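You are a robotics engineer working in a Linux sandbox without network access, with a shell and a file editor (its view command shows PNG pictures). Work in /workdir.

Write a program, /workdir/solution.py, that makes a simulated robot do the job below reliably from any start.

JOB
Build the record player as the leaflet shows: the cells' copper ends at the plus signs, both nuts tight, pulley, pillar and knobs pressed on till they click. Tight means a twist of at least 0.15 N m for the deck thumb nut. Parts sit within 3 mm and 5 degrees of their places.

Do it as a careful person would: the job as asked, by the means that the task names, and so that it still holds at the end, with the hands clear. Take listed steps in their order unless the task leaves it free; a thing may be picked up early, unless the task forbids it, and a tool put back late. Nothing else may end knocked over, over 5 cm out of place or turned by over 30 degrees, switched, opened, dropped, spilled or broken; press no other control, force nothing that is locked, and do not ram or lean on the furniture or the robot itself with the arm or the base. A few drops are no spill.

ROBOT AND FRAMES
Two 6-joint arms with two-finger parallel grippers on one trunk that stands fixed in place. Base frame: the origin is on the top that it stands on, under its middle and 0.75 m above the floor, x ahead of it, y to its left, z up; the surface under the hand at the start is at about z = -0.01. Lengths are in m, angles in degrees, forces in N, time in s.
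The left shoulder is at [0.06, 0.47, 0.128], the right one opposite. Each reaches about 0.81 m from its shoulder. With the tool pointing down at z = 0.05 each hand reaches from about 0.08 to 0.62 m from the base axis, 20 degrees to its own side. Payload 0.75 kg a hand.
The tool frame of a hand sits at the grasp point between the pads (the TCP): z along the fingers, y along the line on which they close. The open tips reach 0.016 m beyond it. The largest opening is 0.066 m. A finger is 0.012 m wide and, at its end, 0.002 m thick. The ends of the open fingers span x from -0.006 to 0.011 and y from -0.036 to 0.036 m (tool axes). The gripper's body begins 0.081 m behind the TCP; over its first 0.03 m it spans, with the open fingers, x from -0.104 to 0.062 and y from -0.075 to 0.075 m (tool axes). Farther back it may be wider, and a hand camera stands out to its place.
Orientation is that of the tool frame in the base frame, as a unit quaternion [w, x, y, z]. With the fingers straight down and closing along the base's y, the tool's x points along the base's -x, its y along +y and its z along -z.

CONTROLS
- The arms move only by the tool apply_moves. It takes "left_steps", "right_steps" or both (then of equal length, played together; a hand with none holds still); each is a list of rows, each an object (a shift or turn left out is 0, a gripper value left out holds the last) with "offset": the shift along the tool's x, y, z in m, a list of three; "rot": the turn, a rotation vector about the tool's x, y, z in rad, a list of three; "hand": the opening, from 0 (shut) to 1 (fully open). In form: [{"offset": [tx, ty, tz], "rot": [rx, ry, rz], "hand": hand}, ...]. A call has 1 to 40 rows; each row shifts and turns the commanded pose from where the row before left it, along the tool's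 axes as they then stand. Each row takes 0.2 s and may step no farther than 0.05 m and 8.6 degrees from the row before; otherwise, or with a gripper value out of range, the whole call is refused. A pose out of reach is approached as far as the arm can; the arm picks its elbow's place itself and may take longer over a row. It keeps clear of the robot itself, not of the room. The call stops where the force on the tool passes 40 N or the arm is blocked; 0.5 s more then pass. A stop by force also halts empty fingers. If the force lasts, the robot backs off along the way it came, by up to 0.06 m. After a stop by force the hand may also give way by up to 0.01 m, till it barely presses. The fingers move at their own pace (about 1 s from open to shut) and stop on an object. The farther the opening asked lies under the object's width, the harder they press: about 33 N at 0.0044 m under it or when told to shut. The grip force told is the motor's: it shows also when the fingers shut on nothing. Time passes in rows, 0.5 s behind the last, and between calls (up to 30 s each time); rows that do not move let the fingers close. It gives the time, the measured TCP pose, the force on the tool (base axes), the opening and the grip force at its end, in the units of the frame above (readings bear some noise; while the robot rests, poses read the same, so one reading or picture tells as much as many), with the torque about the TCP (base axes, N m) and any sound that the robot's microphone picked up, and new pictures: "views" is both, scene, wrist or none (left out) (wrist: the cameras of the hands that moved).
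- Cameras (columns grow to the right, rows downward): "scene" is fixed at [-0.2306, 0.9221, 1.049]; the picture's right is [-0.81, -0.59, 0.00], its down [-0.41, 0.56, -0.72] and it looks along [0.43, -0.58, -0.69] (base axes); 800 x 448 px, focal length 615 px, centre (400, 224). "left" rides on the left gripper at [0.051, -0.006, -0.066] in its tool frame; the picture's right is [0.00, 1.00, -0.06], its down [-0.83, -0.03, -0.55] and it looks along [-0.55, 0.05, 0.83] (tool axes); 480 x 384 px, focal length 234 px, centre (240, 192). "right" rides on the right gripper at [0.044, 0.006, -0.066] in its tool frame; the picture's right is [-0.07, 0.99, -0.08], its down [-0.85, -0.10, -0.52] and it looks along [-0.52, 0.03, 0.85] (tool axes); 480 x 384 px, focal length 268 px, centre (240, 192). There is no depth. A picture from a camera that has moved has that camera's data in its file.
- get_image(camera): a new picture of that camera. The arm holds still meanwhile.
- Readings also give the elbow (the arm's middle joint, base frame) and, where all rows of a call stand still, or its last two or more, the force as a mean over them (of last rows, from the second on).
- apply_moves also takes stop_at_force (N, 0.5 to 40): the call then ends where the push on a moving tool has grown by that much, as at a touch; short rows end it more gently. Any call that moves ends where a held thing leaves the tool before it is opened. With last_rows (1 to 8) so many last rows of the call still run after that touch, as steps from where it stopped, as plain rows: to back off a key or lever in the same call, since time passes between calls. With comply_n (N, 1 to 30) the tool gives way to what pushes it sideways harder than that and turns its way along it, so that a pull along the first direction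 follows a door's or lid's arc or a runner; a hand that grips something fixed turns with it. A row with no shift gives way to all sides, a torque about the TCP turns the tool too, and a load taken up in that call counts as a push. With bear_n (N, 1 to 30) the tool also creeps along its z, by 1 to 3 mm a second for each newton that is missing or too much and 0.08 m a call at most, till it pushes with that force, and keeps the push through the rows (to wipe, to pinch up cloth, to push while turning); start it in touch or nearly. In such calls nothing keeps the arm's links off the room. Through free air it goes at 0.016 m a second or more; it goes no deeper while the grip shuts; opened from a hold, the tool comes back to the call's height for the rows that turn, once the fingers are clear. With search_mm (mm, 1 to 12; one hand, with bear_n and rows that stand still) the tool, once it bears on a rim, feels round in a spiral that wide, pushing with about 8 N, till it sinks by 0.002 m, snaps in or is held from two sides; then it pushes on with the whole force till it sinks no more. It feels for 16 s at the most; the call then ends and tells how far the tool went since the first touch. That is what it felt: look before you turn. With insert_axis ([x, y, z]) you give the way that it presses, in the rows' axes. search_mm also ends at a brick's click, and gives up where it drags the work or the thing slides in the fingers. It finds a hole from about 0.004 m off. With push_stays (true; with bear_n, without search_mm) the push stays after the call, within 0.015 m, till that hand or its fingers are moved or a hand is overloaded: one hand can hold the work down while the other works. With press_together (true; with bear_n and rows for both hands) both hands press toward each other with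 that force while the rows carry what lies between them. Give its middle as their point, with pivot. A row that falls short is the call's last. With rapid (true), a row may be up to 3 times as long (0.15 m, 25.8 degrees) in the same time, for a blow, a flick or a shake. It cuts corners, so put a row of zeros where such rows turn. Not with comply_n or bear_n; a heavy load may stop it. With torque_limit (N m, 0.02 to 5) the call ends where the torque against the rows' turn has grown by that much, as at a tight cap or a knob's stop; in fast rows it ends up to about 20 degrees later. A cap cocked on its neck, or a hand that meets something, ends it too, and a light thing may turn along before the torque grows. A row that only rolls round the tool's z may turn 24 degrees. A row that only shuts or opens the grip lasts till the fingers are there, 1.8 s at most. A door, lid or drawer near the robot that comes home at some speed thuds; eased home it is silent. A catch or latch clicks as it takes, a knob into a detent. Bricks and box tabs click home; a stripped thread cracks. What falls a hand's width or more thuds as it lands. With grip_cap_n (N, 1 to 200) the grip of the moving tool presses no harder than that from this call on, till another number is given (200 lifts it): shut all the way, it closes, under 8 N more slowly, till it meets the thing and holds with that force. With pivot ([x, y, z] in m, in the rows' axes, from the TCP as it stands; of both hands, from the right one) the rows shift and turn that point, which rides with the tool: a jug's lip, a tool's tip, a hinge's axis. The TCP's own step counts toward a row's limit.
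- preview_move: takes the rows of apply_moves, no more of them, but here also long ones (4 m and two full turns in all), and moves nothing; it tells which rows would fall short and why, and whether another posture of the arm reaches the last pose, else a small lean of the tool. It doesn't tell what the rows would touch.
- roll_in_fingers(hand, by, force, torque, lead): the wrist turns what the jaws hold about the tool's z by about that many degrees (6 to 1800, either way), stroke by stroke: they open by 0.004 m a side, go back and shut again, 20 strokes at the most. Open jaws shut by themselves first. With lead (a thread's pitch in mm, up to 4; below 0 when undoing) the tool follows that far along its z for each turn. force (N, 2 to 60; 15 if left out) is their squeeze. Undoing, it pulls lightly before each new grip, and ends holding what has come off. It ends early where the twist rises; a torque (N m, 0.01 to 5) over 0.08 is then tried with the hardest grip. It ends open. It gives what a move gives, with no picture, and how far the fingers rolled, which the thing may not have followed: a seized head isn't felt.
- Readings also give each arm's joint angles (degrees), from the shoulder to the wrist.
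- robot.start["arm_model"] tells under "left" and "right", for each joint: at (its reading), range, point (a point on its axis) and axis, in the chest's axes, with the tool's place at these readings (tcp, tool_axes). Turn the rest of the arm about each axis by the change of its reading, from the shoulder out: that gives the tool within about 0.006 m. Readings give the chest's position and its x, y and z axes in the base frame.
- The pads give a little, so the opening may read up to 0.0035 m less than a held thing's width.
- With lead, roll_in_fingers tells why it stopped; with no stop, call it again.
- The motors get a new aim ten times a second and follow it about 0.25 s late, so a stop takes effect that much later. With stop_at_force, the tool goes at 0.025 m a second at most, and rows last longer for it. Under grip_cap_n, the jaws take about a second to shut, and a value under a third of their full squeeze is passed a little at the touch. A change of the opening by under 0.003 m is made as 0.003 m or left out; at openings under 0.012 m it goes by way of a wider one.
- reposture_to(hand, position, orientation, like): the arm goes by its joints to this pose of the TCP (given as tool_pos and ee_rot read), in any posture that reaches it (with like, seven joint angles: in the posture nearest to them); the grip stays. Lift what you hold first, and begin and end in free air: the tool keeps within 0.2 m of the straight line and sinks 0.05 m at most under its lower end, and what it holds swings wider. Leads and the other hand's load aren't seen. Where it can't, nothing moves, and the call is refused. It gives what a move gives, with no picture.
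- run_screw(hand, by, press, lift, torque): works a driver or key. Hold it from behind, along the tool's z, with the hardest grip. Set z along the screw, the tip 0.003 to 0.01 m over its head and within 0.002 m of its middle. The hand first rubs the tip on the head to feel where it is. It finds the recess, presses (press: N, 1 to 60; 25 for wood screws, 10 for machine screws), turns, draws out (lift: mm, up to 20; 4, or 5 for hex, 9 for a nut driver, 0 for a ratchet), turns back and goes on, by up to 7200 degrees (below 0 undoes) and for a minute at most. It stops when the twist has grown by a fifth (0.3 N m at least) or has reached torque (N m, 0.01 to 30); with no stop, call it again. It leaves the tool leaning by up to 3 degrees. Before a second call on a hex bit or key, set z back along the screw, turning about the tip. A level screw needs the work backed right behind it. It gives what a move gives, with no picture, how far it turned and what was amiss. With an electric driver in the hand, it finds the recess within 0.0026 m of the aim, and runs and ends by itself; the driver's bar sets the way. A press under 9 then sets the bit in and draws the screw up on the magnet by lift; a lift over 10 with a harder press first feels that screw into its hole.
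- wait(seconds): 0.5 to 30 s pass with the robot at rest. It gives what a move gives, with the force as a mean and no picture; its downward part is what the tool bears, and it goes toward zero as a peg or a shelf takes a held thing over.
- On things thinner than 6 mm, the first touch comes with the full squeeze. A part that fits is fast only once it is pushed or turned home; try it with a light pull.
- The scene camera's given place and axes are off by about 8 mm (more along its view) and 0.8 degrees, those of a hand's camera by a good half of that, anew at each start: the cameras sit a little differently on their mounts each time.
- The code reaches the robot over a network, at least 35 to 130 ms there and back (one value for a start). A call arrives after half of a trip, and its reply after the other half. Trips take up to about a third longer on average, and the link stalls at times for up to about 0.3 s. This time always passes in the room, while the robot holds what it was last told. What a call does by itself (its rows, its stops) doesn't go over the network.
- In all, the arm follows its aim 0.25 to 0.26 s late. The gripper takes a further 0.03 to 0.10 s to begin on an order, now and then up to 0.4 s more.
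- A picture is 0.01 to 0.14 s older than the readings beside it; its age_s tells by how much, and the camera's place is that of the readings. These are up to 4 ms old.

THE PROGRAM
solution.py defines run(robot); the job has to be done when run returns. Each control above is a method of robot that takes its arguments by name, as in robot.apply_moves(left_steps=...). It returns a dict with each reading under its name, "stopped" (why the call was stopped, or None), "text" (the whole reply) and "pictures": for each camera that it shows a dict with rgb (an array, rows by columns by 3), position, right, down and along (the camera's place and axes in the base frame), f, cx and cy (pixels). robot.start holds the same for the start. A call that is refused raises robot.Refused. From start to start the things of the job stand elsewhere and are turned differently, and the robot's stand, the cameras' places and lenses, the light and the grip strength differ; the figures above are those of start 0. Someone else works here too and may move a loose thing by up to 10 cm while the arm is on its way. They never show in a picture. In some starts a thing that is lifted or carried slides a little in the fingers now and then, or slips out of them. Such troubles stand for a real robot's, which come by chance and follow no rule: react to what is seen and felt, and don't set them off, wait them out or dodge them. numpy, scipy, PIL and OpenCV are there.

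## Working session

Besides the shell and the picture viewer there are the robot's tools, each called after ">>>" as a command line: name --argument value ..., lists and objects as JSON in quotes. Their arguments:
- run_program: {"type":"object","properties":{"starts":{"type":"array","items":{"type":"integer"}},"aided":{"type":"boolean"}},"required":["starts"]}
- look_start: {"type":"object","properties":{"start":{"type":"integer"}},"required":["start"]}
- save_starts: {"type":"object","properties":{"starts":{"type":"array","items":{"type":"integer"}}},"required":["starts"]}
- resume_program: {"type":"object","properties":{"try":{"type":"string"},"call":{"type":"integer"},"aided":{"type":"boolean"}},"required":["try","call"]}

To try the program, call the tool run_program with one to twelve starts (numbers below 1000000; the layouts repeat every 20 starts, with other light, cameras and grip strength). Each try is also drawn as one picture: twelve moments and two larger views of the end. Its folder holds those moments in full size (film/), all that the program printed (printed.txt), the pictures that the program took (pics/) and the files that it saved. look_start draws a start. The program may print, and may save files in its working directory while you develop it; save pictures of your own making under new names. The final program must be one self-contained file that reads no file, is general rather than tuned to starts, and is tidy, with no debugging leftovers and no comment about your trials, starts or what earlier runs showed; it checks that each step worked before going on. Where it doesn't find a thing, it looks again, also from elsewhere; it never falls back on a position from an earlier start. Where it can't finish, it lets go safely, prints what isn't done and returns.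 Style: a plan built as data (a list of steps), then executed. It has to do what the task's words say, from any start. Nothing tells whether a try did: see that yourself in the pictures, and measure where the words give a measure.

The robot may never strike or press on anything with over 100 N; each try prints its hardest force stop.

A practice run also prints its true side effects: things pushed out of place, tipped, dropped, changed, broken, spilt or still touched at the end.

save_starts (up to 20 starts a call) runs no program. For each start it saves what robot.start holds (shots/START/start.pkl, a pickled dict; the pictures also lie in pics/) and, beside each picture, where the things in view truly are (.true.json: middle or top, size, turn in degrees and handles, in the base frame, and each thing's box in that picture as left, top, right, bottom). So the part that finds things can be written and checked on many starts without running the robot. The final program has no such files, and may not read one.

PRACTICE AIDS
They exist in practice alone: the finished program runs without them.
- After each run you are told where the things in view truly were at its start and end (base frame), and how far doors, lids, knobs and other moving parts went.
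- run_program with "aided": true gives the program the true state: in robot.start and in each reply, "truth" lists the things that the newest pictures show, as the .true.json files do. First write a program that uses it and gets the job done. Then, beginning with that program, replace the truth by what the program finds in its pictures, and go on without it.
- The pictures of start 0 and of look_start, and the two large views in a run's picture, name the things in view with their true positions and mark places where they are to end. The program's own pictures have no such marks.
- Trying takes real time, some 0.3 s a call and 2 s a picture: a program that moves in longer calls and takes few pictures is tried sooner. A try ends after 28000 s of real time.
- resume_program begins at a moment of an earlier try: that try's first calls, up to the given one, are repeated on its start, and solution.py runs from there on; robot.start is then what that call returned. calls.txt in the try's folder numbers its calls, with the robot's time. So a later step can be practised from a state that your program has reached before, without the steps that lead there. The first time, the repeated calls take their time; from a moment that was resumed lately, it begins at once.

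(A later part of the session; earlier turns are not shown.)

```bash
cd /workdir && cat src/80_steps.py
```

```text
# ---------------------------------------------------------------------------
# The plan, and how its steps are carried out
# ---------------------------------------------------------------------------

@dataclass(frozen=True, eq=False)
class Joint:
    """How a part goes into its seat."""
    push: float         # the push with which it is seated (N)
    beyond: float       # how far past its seat the hand may aim
    proofs: int = 0     # how often it is tried for its click or its twist, though it looks home


LOOSE, THREAD = Joint(TOUCH, 4 * MM), Joint(TOUCH, 4 * MM, 3)
SNUG, CLICK = Joint(2 * TOUCH, 1.5 * MM), Joint(FIRM, 4 * MM, 3)
SIDEWAYS = Joint(0, 0)


@dataclass(frozen=True)
class Step:
    what: str
    kind: Kind
    base: Kind                  # what it goes on
    seat: tuple                 # where its origin ends, in the base's frame (mm)
    depth: float                # how far it goes from its first touch to its seat (mm)
    entry: float                # how far it must sink under a light touch to count as having found its way in
    fit: Joint
    axis: tuple = (0, 0, 1)     # the part's z in the base's frame
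    out: tuple = (0, 0, 1)      # the side from which it comes


PLAN = [
    Step("speaker in its ring", SPEAKER, CASE, (*SPEAKER_AXIS, FLOOR), 6, 3, LOOSE),
    Step("motor in its ring", MOTOR, CASE, (*MOTOR_AXIS, FLOOR), 8, 4.5, LOOSE),
    Step("first cell, copper end at the plus sign", CELL, CASE, (*HOLDERS[0], 22.3), 11, 0, SNUG, (1, 0, 0)),
    Step("second cell, copper end at the plus sign", CELL, CASE, (*HOLDERS[1], 22.3), 11, 0, SNUG, (1, 0, 0)),
    Step("deck over the studs", DECK, CASE, (0, 0, DECK_TOP), 16.5, 11, LOOSE),
    Step("first nut tight", NUT, DECK, (*STUDS[0], 0), 12.2, 4.5, THREAD),
    Step("second nut tight", NUT, DECK, (*STUDS[1], 0), 12.2, 4.5, THREAD),
    Step("pillar pressed in", PILLAR, DECK, (*PILLAR_AXIS, -10), 10, 3, CLICK),
    Step("pulley pressed on", PULLEY, MOTOR, (0, 0, 44), 9, 3, CLICK),
    Step("first knob pressed on", KNOB, DECK, (*KNOB_SHAFTS[0], 3), 9, 3, CLICK),
    Step("second knob pressed on", KNOB, DECK, (*KNOB_SHAFTS[1], 3), 9, 3, CLICK),
    Step("idler on its pin", IDLER, DECK, (*IDLER_AXIS, 5), 9.5, 5, LOOSE),
    Step("platter on its boss", PLATTER, DECK, (*PLATTER_AXIS, 5.4), 10, 6, LOOSE),
    Step("tone arm on the pillar and in its rest", TONE_ARM, DECK, (*PILLAR_AXIS, 16.2), 14, 4.5, LOOSE,
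         (0, -0.02, 1)),
    Step("counterweight on the tone arm", WEIGHT, TONE_ARM, (0, 16, TUBE_HEIGHT), 18.4, 8, SIDEWAYS,
         (0, 1, 0), (0, 1, 0)),
]

PITCH = 1.0 * MM        # of the studs' thread
TIGHT = 0.15            # N m
IDLE_TWIST = 0.12       # what the wrist's own friction adds to a twist, till it is measured


def rolled(tool, roll):
    """The tool turned about the line from the wrist to the point between the pads."""
    return tool @ turned(np.eye(4), turn(unit(BETWEEN_PADS + WRIST_TO_TCP * EZ) * roll), BETWEEN_PADS)


class Builder(Handler):

    def __init__(self, robot):
        super().__init__(robot)
        self.done = {}      # each part that is home, and its step

    def find_kit(self, plan):
        views = self.survey()
        self.scene = Scene(self.arms, views)
        self.scene.discover([step.kind for step in plan if step.kind is not DECK] + [STAND], views)

    def base(self, step):
        return next(part for part in self.scene.built if part.kind is step.base)

    def way_out(self, step):
        return self.base(step).pose[:3, :3] @ step.out

    def seats(self, step, part):
        """The poses at which the part may end."""
        seat = self.base(step).pose @ pose(np.multiply(step.seat, self.scene.unit), swing(EZ, step.axis))
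        return [seat, upside_down(part.shape, seat)] if step.kind.two_way else [seat]

    def way_left(self, step, part, where):
        return apply(where - self.seats(step, part)[0], part.shape.middle) @ self.way_out(step)

    def near_seat(self, step, part):
        """Poses on the way into the seat, if the part is thought to be about there."""
        poses = [shifted(self.seats(step, part)[0], rise * MM * self.way_out(step))
                 for rise in np.arange(0, step.depth, 3.5)]
        return poses if norm(apply(poses[0], part.shape.middle) - part.middle) < 0.04 else []

    def rise(self, step, part):
        """How far the part stands out of its seat; None unless it is squarely on its way in."""
        seat, out = max(self.seats(step, part), key=lambda seat: seat[:3, 2] @ part.pose[:3, 2]), self.way_out(step)
        if part.kind.is_round:
            seat = pose(seat[:3, 3], swing(part.pose[:3, 2], seat[:3, 2]) @ part.pose[:3, :3])
        offsets = apply(part.pose - seat, part.shape.edges[:, :3])
        along = offsets @ out
        square = norm(offsets - np.outer(along, out)).max() < 5 * MM and np.ptp(along) < 5 * MM
        return along.mean() if square and -4 * MM < along.mean() < (step.depth - 1) * self.scene.unit else None

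    def choose(self, step):
        scene = self.scene
        loose = [part for part in scene.parts if part.kind is step.kind and part not in scene.built]
        loose = loose or scene.discover([step.kind], self.survey())
        if not loose:
            raise Trouble(f"no {step.kind.name} was found")
        return min(loose, key=lambda part: norm(part.middle - self.seats(step, part)[0][:3, 3]))

    def carry_out(self, step):
        """Look at the part and do what it needs next, till it is seen or felt to be home."""
        scene, part = self.scene, self.choose(step)
        finish = {SNUG: self.tamp, CLICK: self.tamp, THREAD: self.screw_down}.get(step.fit, self.push_home)
        troubles, proofs, rise, upset = 0, 0, None, False
        for _ in range(14):
            try:
                if upset:
                    self.free_hands()
                    self.inspect(scene.plate)
                    upset = False
                if troubles >= 2 and rise is None:
                    troubles = 0
                    self.seek(part)
                self.inspect(part, lambda: self.near_seat(step, part))
                rise = self.rise(step, part)
                if rise is None:
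                    home, proofs = self.bring(step, part), 0
                else:
                    home = rise < 1.8 * MM and proofs >= step.fit.proofs or finish(step, part)
                    proofs += 1
                if home:
                    part.pose = self.seats(step, part)[0]
                    scene.built.append(part)
                    self.done[part] = step
                    for arm in self.arms:
                        arm.setbacks.clear()
                    return
            except Trouble as trouble:
                print(f"{step.what}: {trouble}; looking again")
                troubles, upset = troubles + 1, True
                for arm in self.arms:
                    arm.setbacks.append(arm.joints)
        raise Trouble(f"the {step.kind.name} would not go home")

    def mend(self):
        """Press home again whatever was heard to pop loose."""
        clicked = [part for part, step in self.done.items() if step.fit is CLICK]
        places = [arm.pops.pop() for arm in self.arms for _ in list(arm.pops)]
        for part in {min(clicked, key=lambda part: norm(part.middle - place)) for place in places if clicked}:
            self.inspect(self.scene.plate)
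            if not any(self.tamp(self.done[part], part) for _ in range(2)):
                print(f"The {part.kind.name} was pressed again, but did not click.")

    def bring(self, step, part):
        """Take the part one leg of its way: to its seat, or to a place for a new grip. Tells whether it clicked."""
        scene, leave = self.scene, (step.depth + 3) * MM * self.way_out(step)
        easy_lean = (10 if step.fit is THREAD else 25) * DEG
        costs = np.min([[grip_costs(scene, arm, part, seat, leave, easy_lean) for arm in self.arms]
                        for seat in self.seats(step, part)], 0)
        costs[:, [hold.spare for hold in part.kind.holds]] = np.inf
        arm, hold, grip, rest = route(scene, self.arms, part, costs)
        self.pick(arm, part, hold, grip)
        if rest is not None:
            return self.put_down(arm, rest)
        heard = arm.clicks
        self.insert(arm, step, self.best_turn(arm, self.seats(step, part), leave, easy_lean))
        self.press(arm, step)
        return step.fit is CLICK and arm.clicks > heard

    def insert(self, arm, step, seat):
        """Bring the held part before its seat, line it up by sight and feel it in."""
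        scene, base, out = self.scene, self.base(step), self.way_out(step)
        seat = inverse(base.pose) @ shifted(seat, step.depth * scene.unit * out)

        def mouth(gap=0.0):
            return shifted(base.pose @ seat @ inverse(arm.grip), gap * out)

        self.travel(arm, shifted(mouth(5 * MM), 0.03 * EZ))
        for spread in (None, 1.0 * MM, 1.4 * MM, 2.0 * MM):
            view = arm.picture()
            self.check_grip(arm, view)
            if not scene.sight(scene.plate, [view]) and step.kind not in (DECK, PLATTER) and not spread:
                raise Trouble("the case is not where it was")
            if base is not scene.plate:
                scene.sight(base, [view])
            if spread:
                arm.slide(mouth(3 * MM), pace=0.4)
                if self.feel_in(arm, mouth(), step, spread):
                    return
            arm.slide(mouth(7 * MM), pace=0.4, rest=1)
        raise Trouble(f"the {step.kind.name} did not find its seat")

    def feel_in(self, arm, mouth, step, spread):
        """Try the likeliest places round the mouth; tells whether the part went in."""
        across, attempt = swing(EZ, self.way_out(step))[:, :2], self.run_up if step.fit is SIDEWAYS else self.peck
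        spots = np.array(list(itertools.product(np.arange(-20, 21) * 0.25 * MM, repeat=2)))
        chance, drift = np.exp(-0.5 * (norm(spots) / spread) ** 2), np.zeros(2)
        for _ in range(8):
            spot = spots[chance.argmax()]
            landing, went_in = attempt(arm, shifted(mouth, across @ (spot - drift)), step)
            if went_in:
                return True
            landed, ended = ((tool - mouth)[:3, 3] @ across for tool in (landing, arm.tool))
            drift = np.clip(drift + 0.3 * (landed - spot), -2 * MM, 2 * MM)
            for tried in (landed, ended):
                chance *= 1 - 0.6 * np.exp(-2 * (norm(spots - tried) / spread) ** 2)
        return False

    def peck(self, arm, mouth, step):
        """Lower the part lightly; returns the tool's pose as it landed, and whether it sank in."""
        arm.settle(shifted(mouth, 2.5 * MM * EZ), 2 * MM)
        arm.creep(mouth)
        landing = arm.tool
        arm.creep(shifted(mouth, -step.fit.beyond * EZ))
        return landing, arm.lower(shifted(mouth, -step.entry * MM * EZ)) <= 0

    def run_up(self, arm, mouth, step):
        """Slide the part on from the side; returns the tool's pose as it arrived, and whether it went on."""
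        out, unit_length = self.way_out(step), self.scene.unit
        arm.glide(shifted(mouth, 7 * MM * out), out)
        arm.glide(shifted(mouth, 1.5 * MM * out), -out)
        landing = arm.tool
        left = arm.glide(shifted(mouth, -step.depth * unit_length * out), -out)
        return landing, left < (step.depth - step.entry) * unit_length

    def press(self, arm, step):
        """Push the held part home and let go."""
        way, left = -self.way_out(step), self.way_left(step, arm.held, arm.tool @ arm.grip)
        goal = shifted(arm.tool, (left + step.fit.beyond) * way)
        with suppress(Resisted):
            arm.glide(goal, way) if step.fit is SIDEWAYS else arm.lower(goal, step.fit.push)
        self.let_go(arm)

    def grip_in_place(self, part, easy_lean):
        return cheapest_grip(self.arms, part, [grip_costs(self.scene, arm, part, part.pose, easy_lean=easy_lean * DEG)
                                               for arm in self.arms])

    def push_home(self, step, part):
        arm, hold, grip = self.grip_in_place(part, 25)
        self.pick(arm, part, hold, grip)
        self.press(arm, step)

    def tamp(self, step, part):
        """Press on the part with a fingertip on each side of its middle; tells whether it clicked as it should."""
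        def touching(rotation, gap=0.0):
            lowest = PAD_MIDDLE - 0.9 * PAD_HALF * np.clip(rotation[2, 0] / (4 * DEG), -1, 1) * abs(part.pose[2, 2])
            return pose(part.middle + (top + gap) * EZ - rotation @ (lowest, 0, FINGERTIP), rotation)

        scene, heights = self.scene, np.arange(0, 40, 0.25) * MM
        opening = 0.45 * part.kind.holds[0].width * scene.unit
        column = part.middle + opening / 2 * scene.plate.pose[:3, 0] + np.outer(heights, EZ)
        top = max(heights[thing.distance(column) < 0].max(initial=0) for thing in [part] + scene.built)
        rotations = leaning(SPINS, PITCHES[abs(PITCHES) < 40 * DEG, None]).reshape(-1, 3, 3)
        tools = np.array([touching(rotation, 3 * MM) for rotation in rotations])
        costs = [tool_costs(scene, arm, tools, opening, scene.all_but(part), HOVER * EZ, 8 * DEG)
                 + 20 * (rotations[:, :, 0] @ part.pose[:3, 2]) ** 2 for arm in self.arms]
        hand, index = cheapest(costs, f"no hand can press on the {part.kind.name}")
        arm, rotation = self.arms[hand], rotations[index]
        self.travel(arm, touching(rotation, 15 * MM), opening=0.045)
        if part in scene.built:
            scene.sight(scene.plate, [arm.picture()])
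        else:
            self.follow_up(arm, part)
        arm.fingers(opening)
        arm.slide(touching(rotation, 5 * MM), pace=0.4)
        arm.settle(touching(rotation, 2.5 * MM), np.multiply((1, 1, 3), MM))
        goal, heard = touching(rotation, -self.way_left(step, part, part.pose) - step.fit.beyond), arm.clicks
        with suppress(Resisted):
            arm.lower(goal, HARD if step.fit is CLICK else FIRM)
        arm.slide(shifted(arm.tool, HOVER * EZ), pace=0.4)
        return step.fit is CLICK and arm.clicks > heard

    def stroke(self, arm, centre):
        """Tool poses of the longest free clockwise turn with this point between the pads."""
        wrist, pads = apply(arm.tool, -WRIST_TO_TCP * EZ), apply(arm.tool, BETWEEN_PADS)
        tool = shifted(turned(arm.tool, swing(pads - wrist, centre - wrist), pads), centre - pads)
        rolls = np.radians(np.arange(-160, 161, 20)) - arm.joints[5]
        tools = np.array([rolled(tool, roll) for roll in rolls])
        gaps = self.scene.clearance(tools, hand_spheres(arm, FULL_OPENING), []).min(1)
        nearest = abs(rolls).argmin()
        spans = ndimage.label(gaps >= min(gaps[nearest], 5 * MM))[0]
        return tools[spans == spans[nearest]]

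    def take_nut(self, arm, nut, width):
        """Turn the open hand back and grip the nut; returns the tool poses of the next stroke."""
        path = arm.joints_for(self.stroke(arm, nut.middle + 2 * MM * EZ))
        arm.follow(path[path[:, 5] < max(arm.joints[5], path[0, 5] + DEG)][::-1], rapid=True, rest=1)
        arm.confirm_aim()
        self.follow_up(arm, nut, 0.2)
        tools = self.stroke(arm, nut.middle + MM * EZ)
        arm.settle(tools[0], 1.5 * MM)
        if not arm.shut_on(width):
            raise Trouble("the fingers missed the nut")
        arm.relax()
        return tools

    def screw_down(self, step, nut):
        """Run the nut down stroke by stroke, till it resists a fresh grip at once; tells whether it is tight."""
        arm, hold, grip = self.grip_in_place(nut, 4)
        self.hover(arm, nut, hold, grip)
        arm.slide(shifted(nut.pose @ grip, 2 * MM * EZ), pace=0.4)
        width, idle_twists, twist, wanted = hold.width * self.scene.unit, [IDLE_TWIST], 0.0, 1.6 * TIGHT
        for _ in range(16):
            tools = self.take_nut(arm, nut, width)
            left, start = max(self.way_left(step, nut, nut.pose), 0), arm.joints[5]
            tools[:, 2, 3] -= np.linspace(0, min(left, PITCH * len(tools) / 18), len(tools))
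            if left > 2 * PITCH and twist < TIGHT and self.runs_free(arm, tools, np.median(idle_twists)):
                idle_twists.append(arm.twist)
            else:
                twist = self.tighten(arm, nut, arm.joints_for(tools[-1])[5], np.median(idle_twists))
                wanted = max(wanted - 0.15 * TIGHT * (twist > TIGHT), 1.1 * TIGHT)
            roll = arm.joints[5] - start
            nut.pose = shifted(nut.pose, -min(PITCH * roll / (2 * np.pi), left) * EZ)
            arm.fingers(width + PLAY)
            arm.sure_of_aim, tight = False, twist > wanted and roll < 60 * DEG
            if tight:
                break
        arm.slide(shifted(arm.tool, HOVER * EZ), pace=0.4)
        self.inspect(self.scene.plate)
        return tight and self.way_left(step, nut, nut.pose) < 2.5 * MM

    def runs_free(self, arm, tools, idle_twist):
        """Make a quick stroke; tells whether nothing resisted."""
        try:
            arm.follow(arm.joints_for(tools), rapid=True, torque_limit=0.06)
        except Resisted:
            return False
        return arm.twist < idle_twist + TIGHT / 2

    def tighten(self, arm, nut, last_roll, idle_twist):
        """Turn on step by step, finely where the nut may be down, while the pads stay on it; returns its twist."""
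        twists, fine_steps = [0.0, 0.0], 0
        while fine_steps < 18 and np.mean(sorted(twists)[-2:]) < 1.7 * TIGHT and arm.aim[5] < last_roll:
            fine_steps = fine_steps + 1 if len(twists) < 6 or max(twists[-6:]) > TIGHT / 2 else 0
            roll = (2.5 if fine_steps else 6) * DEG
            aim = shifted(rolled(arm.chain.tool(arm.aim), roll), -PITCH * roll / (2 * np.pi) * EZ)
            arm.send([arm.chain.joints(aim)])
            twists.append(arm.twist - idle_twist)
            if abs(apply(inverse(arm.tool), nut.middle)[0] - PAD_MIDDLE) > 0.6 * PAD_HALF:
                break
        return np.mean(sorted(twists)[-2:])


def run(robot):
    builder, left = Builder(robot), list(PLAN)
    try:
        builder.find_kit(PLAN)
        while left:
            builder.carry_out(left[0])
            builder.mend()
            print("Done:", left.pop(0).what)
    except Trouble as trouble:
        print(f"Gave up: {trouble}. Not done:", "; ".join(step.what for step in left))
    with suppress(Trouble):
        builder.free_hands()
    for arm in builder.arms:
        with suppress(Trouble):
            builder.park(arm)
```

```bash
cd /workdir && cat src/40_arm.py src/70_handle.py
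```

```text
# ---------------------------------------------------------------------------
# The arms: kinematics, sag and friction, and moves
# ---------------------------------------------------------------------------

UPPER_ARM, UPPER_BEND, FOREARM, WRIST_TO_TCP = 0.30586, 0.19596, 0.3, 0.19977
LONGEST_REACH = 0.593       # with a straighter elbow the readings stray from the truth
JOINT_LOW = np.radians([-170, -100, 30, -120, 12, -171])
JOINT_HIGH = np.radians([170, 67, 156, 120, 123, 171])
STIFFNESS = np.array([70.0, 360, 340, 70, 70, 10])          # N m / rad
FRICTION = np.radians([0.24, 0.2, 0.3, 0.06, 0.07, 0.3])    # the lag of each unloaded joint
FRICTION_PER_LOAD = np.radians([0, 0.06, 0.06, 0, 0, 0])
WIGGLE = 0.65 * DEG         # a roll that makes the motors take up steps too small to be followed alone
TOUCH, FIRM, HARD = 7.0, 30.0, 37.0     # pushes as read (N), of which the joints' friction takes about 3
FULL_OPENING = 0.066
FINGERTIP = 15.9 * MM       # along the tool's z
PAD_MIDDLE, PAD_HALF = 3.7 * MM, 5.1 * MM       # along the tool's x
BETWEEN_PADS = np.array([PAD_MIDDLE, 0, FINGERTIP - 3 * MM])
DOWN = np.diag([-1.0, 1, -1])


def about(axis, angles):
    """Rotations about a coordinate axis, for an array of angles."""
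    i, j = (axis + 1) % 3, (axis + 2) % 3
    out = np.zeros(np.shape(angles) + (3, 3))
    out[..., axis, axis] = 1
    out[..., i, i] = out[..., j, j] = np.cos(angles)
    out[..., j, i] = np.sin(angles)
    out[..., i, j] = -out[..., j, i]
    return out


def leaning(yaw, lean=0.0):
    """Tool axes with the fingers down, the camera looking along yaw and the tips swung that way by lean."""
    return about(2, yaw) @ about(1, -np.asarray(lean)) @ DOWN


class Chain:
    """The nominal kinematics of one arm; joints and poses may come in batches."""

    def __init__(self, shoulder):
        self.shoulder = np.array(shoulder, float)

    def links(self, joints):
        """A point on each joint's axis, the axes, and the tool's pose."""
        q = np.moveaxis(joints, -1, 0)
        waist = about(2, q[0])
        elbow = self.shoulder + UPPER_ARM * (waist @ about(1, q[1] + UPPER_BEND))[..., 2]
        forearm = waist @ about(1, q[1] + q[2]) @ about(2, q[3])
        wrist = elbow + FOREARM * forearm[..., 2]
        tool = np.zeros(q.shape[1:] + (4, 4)) + np.eye(4)
        tool[..., :3, :3] = forearm @ about(1, q[4]) @ about(2, q[5])
        tool[..., :3, 3] = wrist + WRIST_TO_TCP * tool[..., :3, 2]
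        shoulder = self.shoulder + 0 * elbow
        axes = waist[..., 2], waist[..., 1], waist[..., 1], forearm[..., 2], forearm[..., 1], tool[..., :3, 2]
        return np.stack([shoulder, shoulder, elbow, wrist, wrist, wrist], -2), np.stack(axes, -2), tool

    def tool(self, joints):
        return self.links(joints)[2]

    def jacobian(self, joints):
        points, axes, tool = self.links(joints)
        return np.c_[np.cross(axes, tool[:3, 3] - points), axes].T

    def gravity(self, joints, load=0.0):
        """The torque of the arm's own weight and of a load (kg) on each joint."""
        points, axes, tool = self.links(joints)
        shoulder, _, elbow, wrist = points[:4]
        torque = np.zeros(6)
        for kilos, centre, carried_by in ((0.8, shoulder + 0.68 * (elbow - shoulder), 2),
                                          (0.74, elbow + 0.63 * (wrist - elbow), 3),
                                          (0.8, wrist + tool[:3, :3] @ (-0.012, 0, 0.085), 5), (load, tool[:3, 3], 5)):
            torque[:carried_by] += dot(np.cross(centre - points, -9.81 * kilos * EZ), axes)[:carried_by]
        return torque

    def joints(self, tool):
        """Joint angles for a tool pose; out of reach, the elbow comes out straighter than its limit."""
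        x, y, z = np.moveaxis(tool[..., :3, 3] - WRIST_TO_TCP * tool[..., :3, 2] - self.shoulder, -1, 0)
        cosine = (x * x + y * y + z * z - UPPER_ARM ** 2 - FOREARM ** 2) / (2 * UPPER_ARM * FOREARM)
        bend = np.arccos(np.clip(cosine, -1, 1))
        lift = np.arctan2(np.hypot(x, y), z) - np.arctan2(FOREARM * np.sin(bend), UPPER_ARM + FOREARM * np.cos(bend))
        waist = np.arctan2(y, x)
        rest = np.swapaxes(about(2, waist) @ about(1, lift + bend), -1, -2) @ tool[..., :3, :3]
        return np.stack([waist, lift - UPPER_BEND, bend + UPPER_BEND,
                         np.arctan2(rest[..., 1, 2], rest[..., 0, 2]), np.arccos(np.clip(rest[..., 2, 2], -1, 1)),
                         np.arctan2(rest[..., 2, 1], -rest[..., 2, 0])], -1)


class Trouble(Exception):
    """A step did not go as planned; it may be tried again."""


class Resisted(Trouble):
    """A move was stopped by force or torque."""


class Arm:
    """One arm. Joint angles are the motors' readings; poses are true ones, as far as the arm is calibrated."""

    def __init__(self, robot, name):
        self.robot, self.name = robot, name
        model = robot.start["arm_model"][name]
        self.chain = Chain(np.add(model["point"][1], (0, 0, robot.start["chest position"][2])))
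        self.side = np.sign(self.chain.shoulder[1])
        self.zero_error = np.zeros(6)       # true joint angles minus their readings
        self.stand_error = self.wrist_error = np.eye(4)
        self.lag = np.zeros((2, 6))         # what the friction model misses, going down and going up
        self.held = self.hold = self.grip = None    # the part in the fingers, by what, and its pose in the tool frame
        self.clicks, self.pops = 0, []      # how often something clicked home, and where something popped loose
        self.setbacks = []                  # joint angles at which the present step went wrong
        self.refusals = 0                   # how often the robot has kept the hand off its own body
        self.read(robot.start)
        self.aim, self.sure_of_aim = self.joints - self.sag(self.joints), False
        shot = robot.start["pictures"][name]
        axes = Rotation.from_matrix(np.transpose([shot["right"], shot["down"], shot["along"]])).as_matrix()
        self.mount = inverse(self.tool) @ pose(shot["position"], axes)      # the camera in the tool frame

    def call(self, control, **arguments):
        try:
            return getattr(self.robot, control)(**arguments)
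        except self.robot.Refused as refusal:
            raise Trouble(f"{control} was refused: {refusal}") from None

    def keep_link(self):
        """Ask something that moves nothing, so that the link does not lie idle through a long computation."""
        self.call("preview_move", **{self.name + "_steps": [{}]})

    def read(self, reply):
        """Take in a reply; the finely given tool place sharpens the rounded joint angles."""
        value = {key[len(self.name) + 1:]: item for key, item in reply.items() if key.startswith(self.name + "_")}
        self.posture = value["joint angles"]
        rough = np.radians(np.delete(self.posture, 2)) * np.where((1, 0, 0, 1, 0, 1), -self.side, 1)
        tool = self.chain.tool(rough)
        rows = np.vstack([self.chain.jacobian(rough)[:3] / (0.08 * MM), np.eye(6) / (0.03 * DEG)])
        miss = np.r_[(value["tool_pos"] - tool[:3, 3]) / (0.08 * MM), np.zeros(6)]
        self.joints = rough + np.linalg.lstsq(rows, miss, rcond=None)[0]
        self.force = np.array(value.get("mean force", value["ft_force"]), float)
        self.torque = np.array(value["ft_torque"], float)
        self.opening, self.squeeze = value["grip_width"], value["grip_force"]

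    @property
    def tool(self):
        return self.tool_at(self.joints)

    @property
    def twist(self):
        """The torque with which the wrist turns clockwise."""
        return -self.torque @ self.tool[:3, 2]

    def tool_at(self, joints):
        return self.stand_error @ self.chain.tool(joints + self.zero_error) @ self.wrist_error

    def joints_for(self, tool):
        return self.chain.joints(inverse(self.stand_error) @ tool @ inverse(self.wrist_error)) - self.zero_error

    def reaches(self, tool):
        joints = self.joints_for(tool)
        return ((joints > JOINT_LOW) & (joints < JOINT_HIGH)).all(-1)

    def sag(self, joints):
        return self.chain.gravity(joints, self.held.kind.kilos if self.held else 0.0) / STIFFNESS

    def friction(self, joints):
        return FRICTION + FRICTION_PER_LOAD * abs(self.chain.gravity(joints))

    def lead(self, joints, way):
        """How far the aim must lie from these joint angles for each joint to arrive going that way."""
        return way * self.friction(joints) + abs(way) * np.where(way > 0, self.lag[1], self.lag[0]) - self.sag(joints)

    def send(self, aims, opening=None, rest=0, **options):
        """Lead the motors' aim through these joint angles, one row each unless a step is too long for that."""
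        rows, poses, widest = [], [self.chain.tool(self.aim)], (24 if options.get("rapid") else 8) * DEG
        for aim in aims:
            step = to_twist(inverse(poses[-1]) @ self.chain.tool(aim))
            count = int(max(norm(step[:3]) / 0.045, norm(step[3:]) / widest, abs(aim - self.aim).max() / 0.5)) + 1
            poses += list(self.chain.tool(np.linspace(self.aim, aim, count + 1)[1:]))
            self.aim = np.array(aim)
        for before, after in zip(poses, poses[1:]):
            step = to_twist(inverse(before) @ after)
            rows.append({"offset": step[:3].tolist(), "rot": step[3:].tolist()})
        rows += [{} for _ in range(max(rest, not rows))]
        if opening is not None:
            rows[len(aims) // 3]["hand"] = float(np.clip(opening / FULL_OPENING, 0, 1))
        for first in range(0, len(rows), 40):
            reply = self.call("apply_moves", **{self.name + "_steps": rows[first:first + 40]}, **options)
            self.read(reply)
            heard = " ".join(line for line in reply["text"].splitlines() if line.startswith("heard"))
            self.clicks += "snap" in heard or "click" in heard
            self.pops += [self.tool[:3, 3]] * ("pop" in heard)
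            self.refusals += "robot's body" in reply["text"]
            if reply["stopped"] or "out of reach" in reply["text"]:
                self.aim, self.sure_of_aim = self.joints - self.sag(self.joints), False
                reason = reply["stopped"] or f"out of the {self.name} arm's reach"
                raise (Resisted if "force" in reason or "torque" in reason else Trouble)(reason)

    def confirm_aim(self):
        """Rows are relative, so after a stop or a long hold the aim is set anew; the hand must be in free air."""
        if not self.sure_of_aim:
            tool = self.chain.tool(self.aim)
            quaternion = np.roll(Rotation.from_matrix(tool[:3, :3]).as_quat(), 1)
            self.read(self.call("reposture_to", hand=self.name, position=tool[:3, 3].tolist(),
                                orientation=quaternion.tolist(), like=list(self.posture)))
            self.sure_of_aim = True

    def aims_along(self, path):
        """Aims that lie ahead of these joint angles by the sag and the friction; and each joint's last run."""
        aims, before, run = [], self.joints, np.zeros(6)
        slack = 0.7 * self.friction(before)
        idle = np.clip(self.aim - before + self.sag(before), -slack, slack)
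        for joints in path:
            step = (joints - before) * (abs(joints - before) > 0.025 * DEG)
            run, before = np.where(step * run < 0, 0, run) + step, before + step
            aims.append(joints + self.lead(joints, np.sign(run)) + idle * (run == 0))
        return np.array(aims), run

    def follow(self, path, **options):
        """Move through free air along joint angles, and learn from where the arm comes to rest."""
        aims, run = self.aims_along(path)
        self.send(aims, **options)
        miss = np.clip(path[-1] - self.joints, -0.5 * DEG, 0.5 * DEG)
        self.lag[(run > 0).astype(int), range(6)] += 0.4 * miss * (abs(run) > 0.3 * DEG) * self.sure_of_aim
        self.lag = np.clip(self.lag, -0.6 * DEG, 0.6 * DEG)

    def nudge(self, aims, push=0.0):
        """Three small steps of the aim, with a downward push on top."""
        bend = -push * self.chain.jacobian(self.joints + self.zero_error)[2] / STIFFNESS
        self.send(aims + bend + np.outer((WIGGLE, -WIGGLE, 0), np.eye(6)[5]))

    def relax(self):
        """Take the pull off the joints."""
        self.send([self.joints - self.sag(self.joints) + self.lag.mean(0)])

    def creep(self, tool, push=0.0):
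        """Make for a pose close by, which something may bar."""
        goal = np.clip(self.joints_for(tool), JOINT_LOW, JOINT_HIGH)
        self.nudge(self.aims_along(self.joints + np.outer((0.4, 0.8, 1.0), goal - self.joints))[0], push)

    def settle(self, tool, tolerance):
        """Creep through free air till the tool is at the pose, or stands on something."""
        beyond = np.zeros(3)
        for _ in range(6):
            self.creep(shifted(tool, beyond))
            miss = (tool - self.tool)[:3, 3]
            if norm(miss / tolerance) < 1 or self.force[2] > 2 * TOUCH:
                break
            beyond += 0.5 * miss

    def lower(self, goal, limit=TOUCH):
        """Creep down to the goal's height, yielding to the sides, unless the push reaches the limit or it clicks.

        Returns the distance that is left.
        """
        push, left, heard, stalled = 0.0, (self.tool - goal)[2, 3], self.clicks, False
        while left > 0 and self.clicks == heard:
            if stalled:
                more = np.clip(min(0.8 * (limit - self.force[2]), self.force[2]), 2.5, 7)
                self.nudge(self.aim, more)
                push += more
            else:
                push = max(push - 3, 0)
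                self.creep(pose(self.tool[:3, 3] - 2.5 * MM * EZ, goal[:3, :3]), push)
            before, left = left, (self.tool - goal)[2, 3]
            stalled = before - left < 0.8 * MM
            if stalled and (self.force[2] > limit or push >= 1.5 * limit):
                break
        return left

    def glide(self, goal, way):
        """Go that way along the line to the goal, uncorrected so that no joint turns back, unless the tool is held up.

        Returns the distance that is left.
        """
        left = (goal - self.tool)[:3, 3] @ way
        marks = np.linspace(left, 0, 1 + max(round(left / (2.5 * MM)), 0))
        for start, end in zip(marks, marks[1:]):
            path = self.joints_for(np.array([shifted(goal, -mark * way) for mark in np.linspace(start, end, 4)]))
            self.nudge([joints + self.lead(joints, np.sign(path[-1] - path[0])) for joints in path[1:]])
            left = (goal - self.tool)[:3, 3] @ way
            if left - end > 4 * MM:
                break
        return left

    def go(self, stations, pace=1.0, **options):
        """Move through joint angles at an even pace, easing in and out."""
        corners = [self.joints] + list(stations)
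        fine = np.vstack([np.linspace(a, b, 12) for a, b in zip(corners, corners[1:])])
        tools = self.chain.tool(fine)
        turns = Rotation.from_matrix(np.swapaxes(tools[:-1, :3, :3], 1, 2) @ tools[1:, :3, :3]).magnitude()
        shifts = np.diff(tools[:, :3, 3], axis=0) * (1, 1, 2)
        length = np.r_[0, np.cumsum(np.maximum(norm(shifts) / 0.04, turns / (7 * DEG)) + 1e-9)] / pace
        speed = np.r_[0.4, np.ones(int(length[-1])), 0.6, 0.25, 0.08] if length[-1] > 0.1 else np.array([0.7, 0.3])
        marks = np.cumsum(speed) / speed.sum() * length[-1]
        self.follow(np.transpose([np.interp(marks, length, column) for column in fine.T]), **options)

    def slide(self, tool, **options):
        """Move in a straight line to a tool pose."""
        step = to_twist(inverse(self.tool) @ tool)
        shares = np.linspace(0, 1, 2 + int(norm(step[:3]) / 0.01))[1:]
        stations = [self.joints_for(self.tool @ from_twist(share * step)) for share in shares]
        self.go(np.clip(stations, JOINT_LOW, JOINT_HIGH), **options)

    def fingers(self, opening):
        self.send([], opening=opening, rest=2)

    def shut_on(self, width):
        """Shut the fingers; tells whether they hold something of this width."""
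        self.send([], opening=0.0, rest=2)
        if self.opening > width:
            self.send([], rest=3)
        return -4.5 * MM < self.opening - width < 2 * MM

    def picture(self):
        return HandView(self, self.call("get_image", camera=self.name)["pictures"][self.name])


class HandView(View):
    """A hand camera's picture, with the arm's readings at that moment."""

    def __init__(self, arm, shot):
        super().__init__(shot["rgb"], shot["f"], (shot["cx"], shot["cy"]), arm.mount)
        self.arm, self.joints, self.opening = arm, arm.joints, arm.opening
        self.place()

    def place(self):
        """Apply the arm's present calibration, and mask the fingers."""
        self.pose = self.arm.mount
        self.free = np.ones_like(self.free)
        for side, beam in itertools.product((1, -1), FINGER_BEAMS):
            corners = np.array([(x, side * (self.opening / 2 / MM + y), z)
                                for z, *edges, thick in beam for x in edges for y in (0, thick)]) * MM
            cv2.fillConvexPoly(self.free, cv2.convexHull(np.rint(self.project(corners)).astype(np.int32)), 0)
        self.free = cv2.erode(self.free, np.ones((5, 5)), borderValue=0)
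        self.tool = self.arm.tool_at(self.joints)
        self.pose = self.tool @ self.arm.mount


# Cross-sections of a finger's beams and bridge: z, from x, to x, thickness (mm, tool axes).
FINGER_BEAMS = (((15.9, -1.5, 8.8, 0.9), (-5.3, -4.9, 4.7, 8), (-35, -9.6, 0, 16.5), (-62, -15, -5, 19)),
                ((15.9, -1.5, 8.8, 0.9), (-5.3, 4.7, 14.1, 7.5), (-38, 13.5, 22.5, 17.5)),
                ((-38, 13.5, 22.5, 17.5), (-47, 20, 31, 20), (-60, 20, 31, 20)),
                ((-55, -14, 30, 20), (-70, -14, 24, 20)))
# ---------------------------------------------------------------------------
# Looking for parts, taking them up and setting them down
# ---------------------------------------------------------------------------

# Hand poses about an arm's own shoulder: bearing toward the middle, radius, height, roll and lean.
PARKED = (-5, 0.23, 0.24, 0, 0)
SURVEY = ((40, 0.36, 0.22, 0, 10), (62, 0.47, 0.19, -50, 10), (68, 0.44, 0.19, 10, -10), (80, 0.35, 0.21, 25, -10),
          (85, 0.26, 0.19, -80, -5), (72, 0.22, 0.21, -5, -15), (52, 0.31, 0.19, 110, -5), (35, 0.21, 0.21, 0, -12),
          (22, 0.30, 0.19, -110, -5), (5, 0.23, 0.20, 30, -5), (0, 0.36, 0.21, -15, -5), (5, 0.48, 0.19, 75, -5),
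          (12, 0.48, 0.19, -10, -5), (26, 0.40, 0.20, 0, -10), (42, 0.44, 0.20, -110, -10),
          (55, 0.42, 0.20, 115, -10), (50, 0.52, 0.16, 5, 5), (52, 0.36, 0.16, -25, 25))


def posture(arm, bearing, radius, height, roll, lean):
    yaw = -arm.side * bearing * DEG
    place = np.r_[arm.chain.shoulder[:2] + radius * np.array([np.cos(yaw), np.sin(yaw)]), height]
    return arm.chain.joints(pose(place, leaning(yaw - arm.side * roll * DEG, lean * DEG)))


class Handler:
    """Both arms and the scene; one arm works at a time."""

    def __init__(self, robot):
        self.arms = [Arm(robot, name) for name in HANDS]
        self.scene = None
        for arm in self.arms:
            arm.confirm_aim()

    def survey(self):
        """Pictures of the whole workplace, from well above it."""
        views = []
        for arm in self.arms:
            self.park(arm)
        for arm in self.arms:
            for station in SURVEY:
                arm.go([posture(arm, *station)], opening=FULL_OPENING, rest=1)
                views.append(arm.picture())
            self.park(arm)
        return views

    def park(self, arm):
        goal = posture(arm, *PARKED)
        if abs(goal - arm.joints).max() > 3 * DEG:
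            arm.go(way_to(self.scene, arm, goal) if self.scene else [goal])

    def travel(self, arm, tool, **options):
        for other in self.arms:
            if other is not arm:
                self.park(other)
                other.sure_of_aim = False
        arm.go(way_to(self.scene, arm, nearest_reach(arm, tool)), rest=1, **options)
        arm.confirm_aim()

    def look_at(self, points, standoff, count):
        """Pictures of the points from several sides, by the arm that is better placed."""
        options = [(viewpoints(self.scene, arm, points, standoff, count), arm) for arm in self.arms if not arm.held]
        chosen, arm = min(options, key=lambda option: sum(cost - 50 for cost, _ in option[0])
                          + 4 * norm(option[1].tool[:3, 3] - points.mean(0)))
        views = []
        for _, tool in chosen:
            self.travel(arm, tool, opening=FULL_OPENING)
            views.append(arm.picture())
        if not views:
            raise Trouble("no hand camera gets near enough")
        return views

    def inspect(self, part, expected=lambda: ()):
        """Measure how a part lies; if it is not there any more, look for it."""
        scene, size = self.scene, norm(np.ptp(part.shape.edges[:, :3], axis=0))
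        for _ in range(3):
            sides = 4 if part.kind is KNOB and part.pose[2, 2] < 0.9 else 2
            views = self.look_at(part.corners, min(0.055 + 0.4 * size, 0.15), sides)
            if part.kind not in OUTLINES and scene.plate.distance(part.middle[None])[0] < 0.035:
                scene.sight(scene.plate, views)
            if scene.measure(part, views, expected()):
                return
            self.seek(part)
        raise Trouble(f"the {part.kind.name} cannot be made out")

    def seek(self, part):
        """Find a part again: first round its last place, then everywhere."""
        scene, last = self.scene, part.middle
        last[2] = scene.ground(last)
        views = self.look_at(last + 0.06 * CROSS, 0.17, 4)
        if not scene.find_again(part, views, last, 0.16) and not scene.find_again(part, views + self.survey()):
            raise Trouble(f"the {part.kind.name} is lost")

    def follow_up(self, arm, part, height_doubt=0.5):
        """Correct the place of a part under the open hand, as that hand sees it."""
        def fit_from(start):
            trust = trusting(start, np.multiply((1.2, 1.2, height_doubt), MM), np.radians([0.3, 0.3, 2]))
            return fit_shape(part.shape, views, start, trust, (7, 5, 3, 2), self.scene.around(part.middle, part))

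        views = [arm.picture()]
        fits = [fit_from(part.pose)] + [fit_from(shifted(part.pose, shift)) for shift in 3 * MM * CROSS]
        fit = max(fits, key=lambda fit: fit.support + 0.15 * (fit is fits[0]))
        if fit.support < (0.2 if part.kind is TONE_ARM else 0.35):
            raise Trouble(f"the {part.kind.name} is not where it was")
        part.pose = fit.pose

    def hover(self, arm, part, hold, grip):
        self.travel(arm, shifted(part.pose @ grip, HOVER * EZ), opening=hold.width * self.scene.unit + PLAY)
        self.follow_up(arm, part)

    def pick(self, arm, part, hold, grip):
        self.hover(arm, part, hold, grip)
        arm.slide(shifted(part.pose @ grip, 10 * MM * EZ), pace=0.4)
        arm.creep(shifted(part.pose @ grip, 4 * MM * EZ))
        arm.settle(part.pose @ grip, np.multiply((1.8, 1.8, 1.2), MM))
        if not arm.shut_on(hold.width * self.scene.unit):
            raise Trouble(f"the fingers missed the {part.kind.name}")
        arm.held, arm.hold, arm.grip = part, hold, inverse(arm.tool) @ part.pose
        arm.grip[1, 3] -= apply(arm.grip, np.multiply(hold.middle, self.scene.unit))[1]

    def has_lost(self, arm):
        return arm.opening < arm.hold.width * self.scene.unit - 4.5 * MM

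    def check_grip(self, arm, view):
        """Measure how the part sits in the fingers, where it may have slid."""
        if self.has_lost(arm):
            raise Trouble(f"the {arm.held.kind.name} has slipped out")

        def fit_from(start, shift, spin):
            trust = trusting(arm.grip, np.multiply(shift, MM), np.radians(spin))
            return fit_shape(arm.held.shape, views, start, trust, (5, 4, 3, 2))

        views, across = [view.seen_from(view.tool)], unit(np.cross(EY, BETWEEN_PADS - arm.mount[:3, 3]))
        steady = fit_from(arm.grip, (1, 0.2, 0.3), (0.5, 1, 0.5))
        fits = [fit_from(shifted(arm.grip, slide * MM * across), (2, 0.2, 2), (0.5, 3, 0.5))
                for slide in (-7, -4.5, -2, 2, 4.5, 7)]
        fits = [fit for fit in fits if abs((fit.pose - arm.grip)[:3, 3] @ across) > 1.5 * MM]
        if not arm.held.kind.is_round:
            fits += [fit_from(turned(arm.grip, turn(axis * spin * DEG), BETWEEN_PADS), (2, 0.2, 1), (0.5, 3, 3))
                     for axis in (EY, EZ) for spin in (-10, -6, -3, 3, 6, 10)]
        arm.grip = max([steady] + fits, key=lambda fit: fit.support + 0.1 * (fit is steady)).pose

    def best_turn(self, arm, poses, leave, easy_lean=25 * DEG):
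        """Of these poses for the held part, and all their turns if it is round, the one that suits the arm best."""
        part = arm.held
        poses = np.array([where @ pose(rotation=spin) for where in poses
                          for spin in about(2, SPINS if part.kind.is_round else SPINS[:1])])
        costs = tool_costs(self.scene, arm, poses @ inverse(arm.grip), arm.opening + PLAY, self.scene.all_but(part),
                           leave, easy_lean)
        return poses[cheapest(costs, f"the hand cannot bring the {part.kind.name} there")]

    def let_go(self, arm, leave=0.02 * EZ):
        """Take the strain off the part, open the fingers and draw back."""
        arm.held.pose = arm.tool @ arm.grip
        arm.held = None
        arm.creep(arm.tool)
        arm.fingers(arm.hold.width * self.scene.unit + PLAY)
        arm.slide(shifted(arm.tool, leave), pace=0.4)

    def put_down(self, arm, where):
        where = self.best_turn(arm, [where], 0.012 * EZ)
        self.travel(arm, shifted(where @ inverse(arm.grip), HOVER * EZ))
        self.check_grip(arm, arm.picture())
        arm.slide(shifted(where @ inverse(arm.grip), 4 * MM * EZ), pace=0.4)
        arm.lower(shifted(where @ inverse(arm.grip), -5 * MM * EZ))
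        self.let_go(arm)

    def free_hands(self):
        """After trouble: put back what a hand still carries, and let go of anything else."""
        for arm in self.arms:
            if arm.held and self.has_lost(arm):
                part, where, arm.held = arm.held, arm.tool @ arm.grip, None
                part.pose = resting(part.shape, where[:3, :3], np.r_[where[:2, 3], self.scene.ground(where[:3, 3])])
            if arm.held:
                self.put_down(arm, arm.held.pose)
            elif arm.squeeze > 3:
                arm.fingers(arm.opening + PLAY)
```

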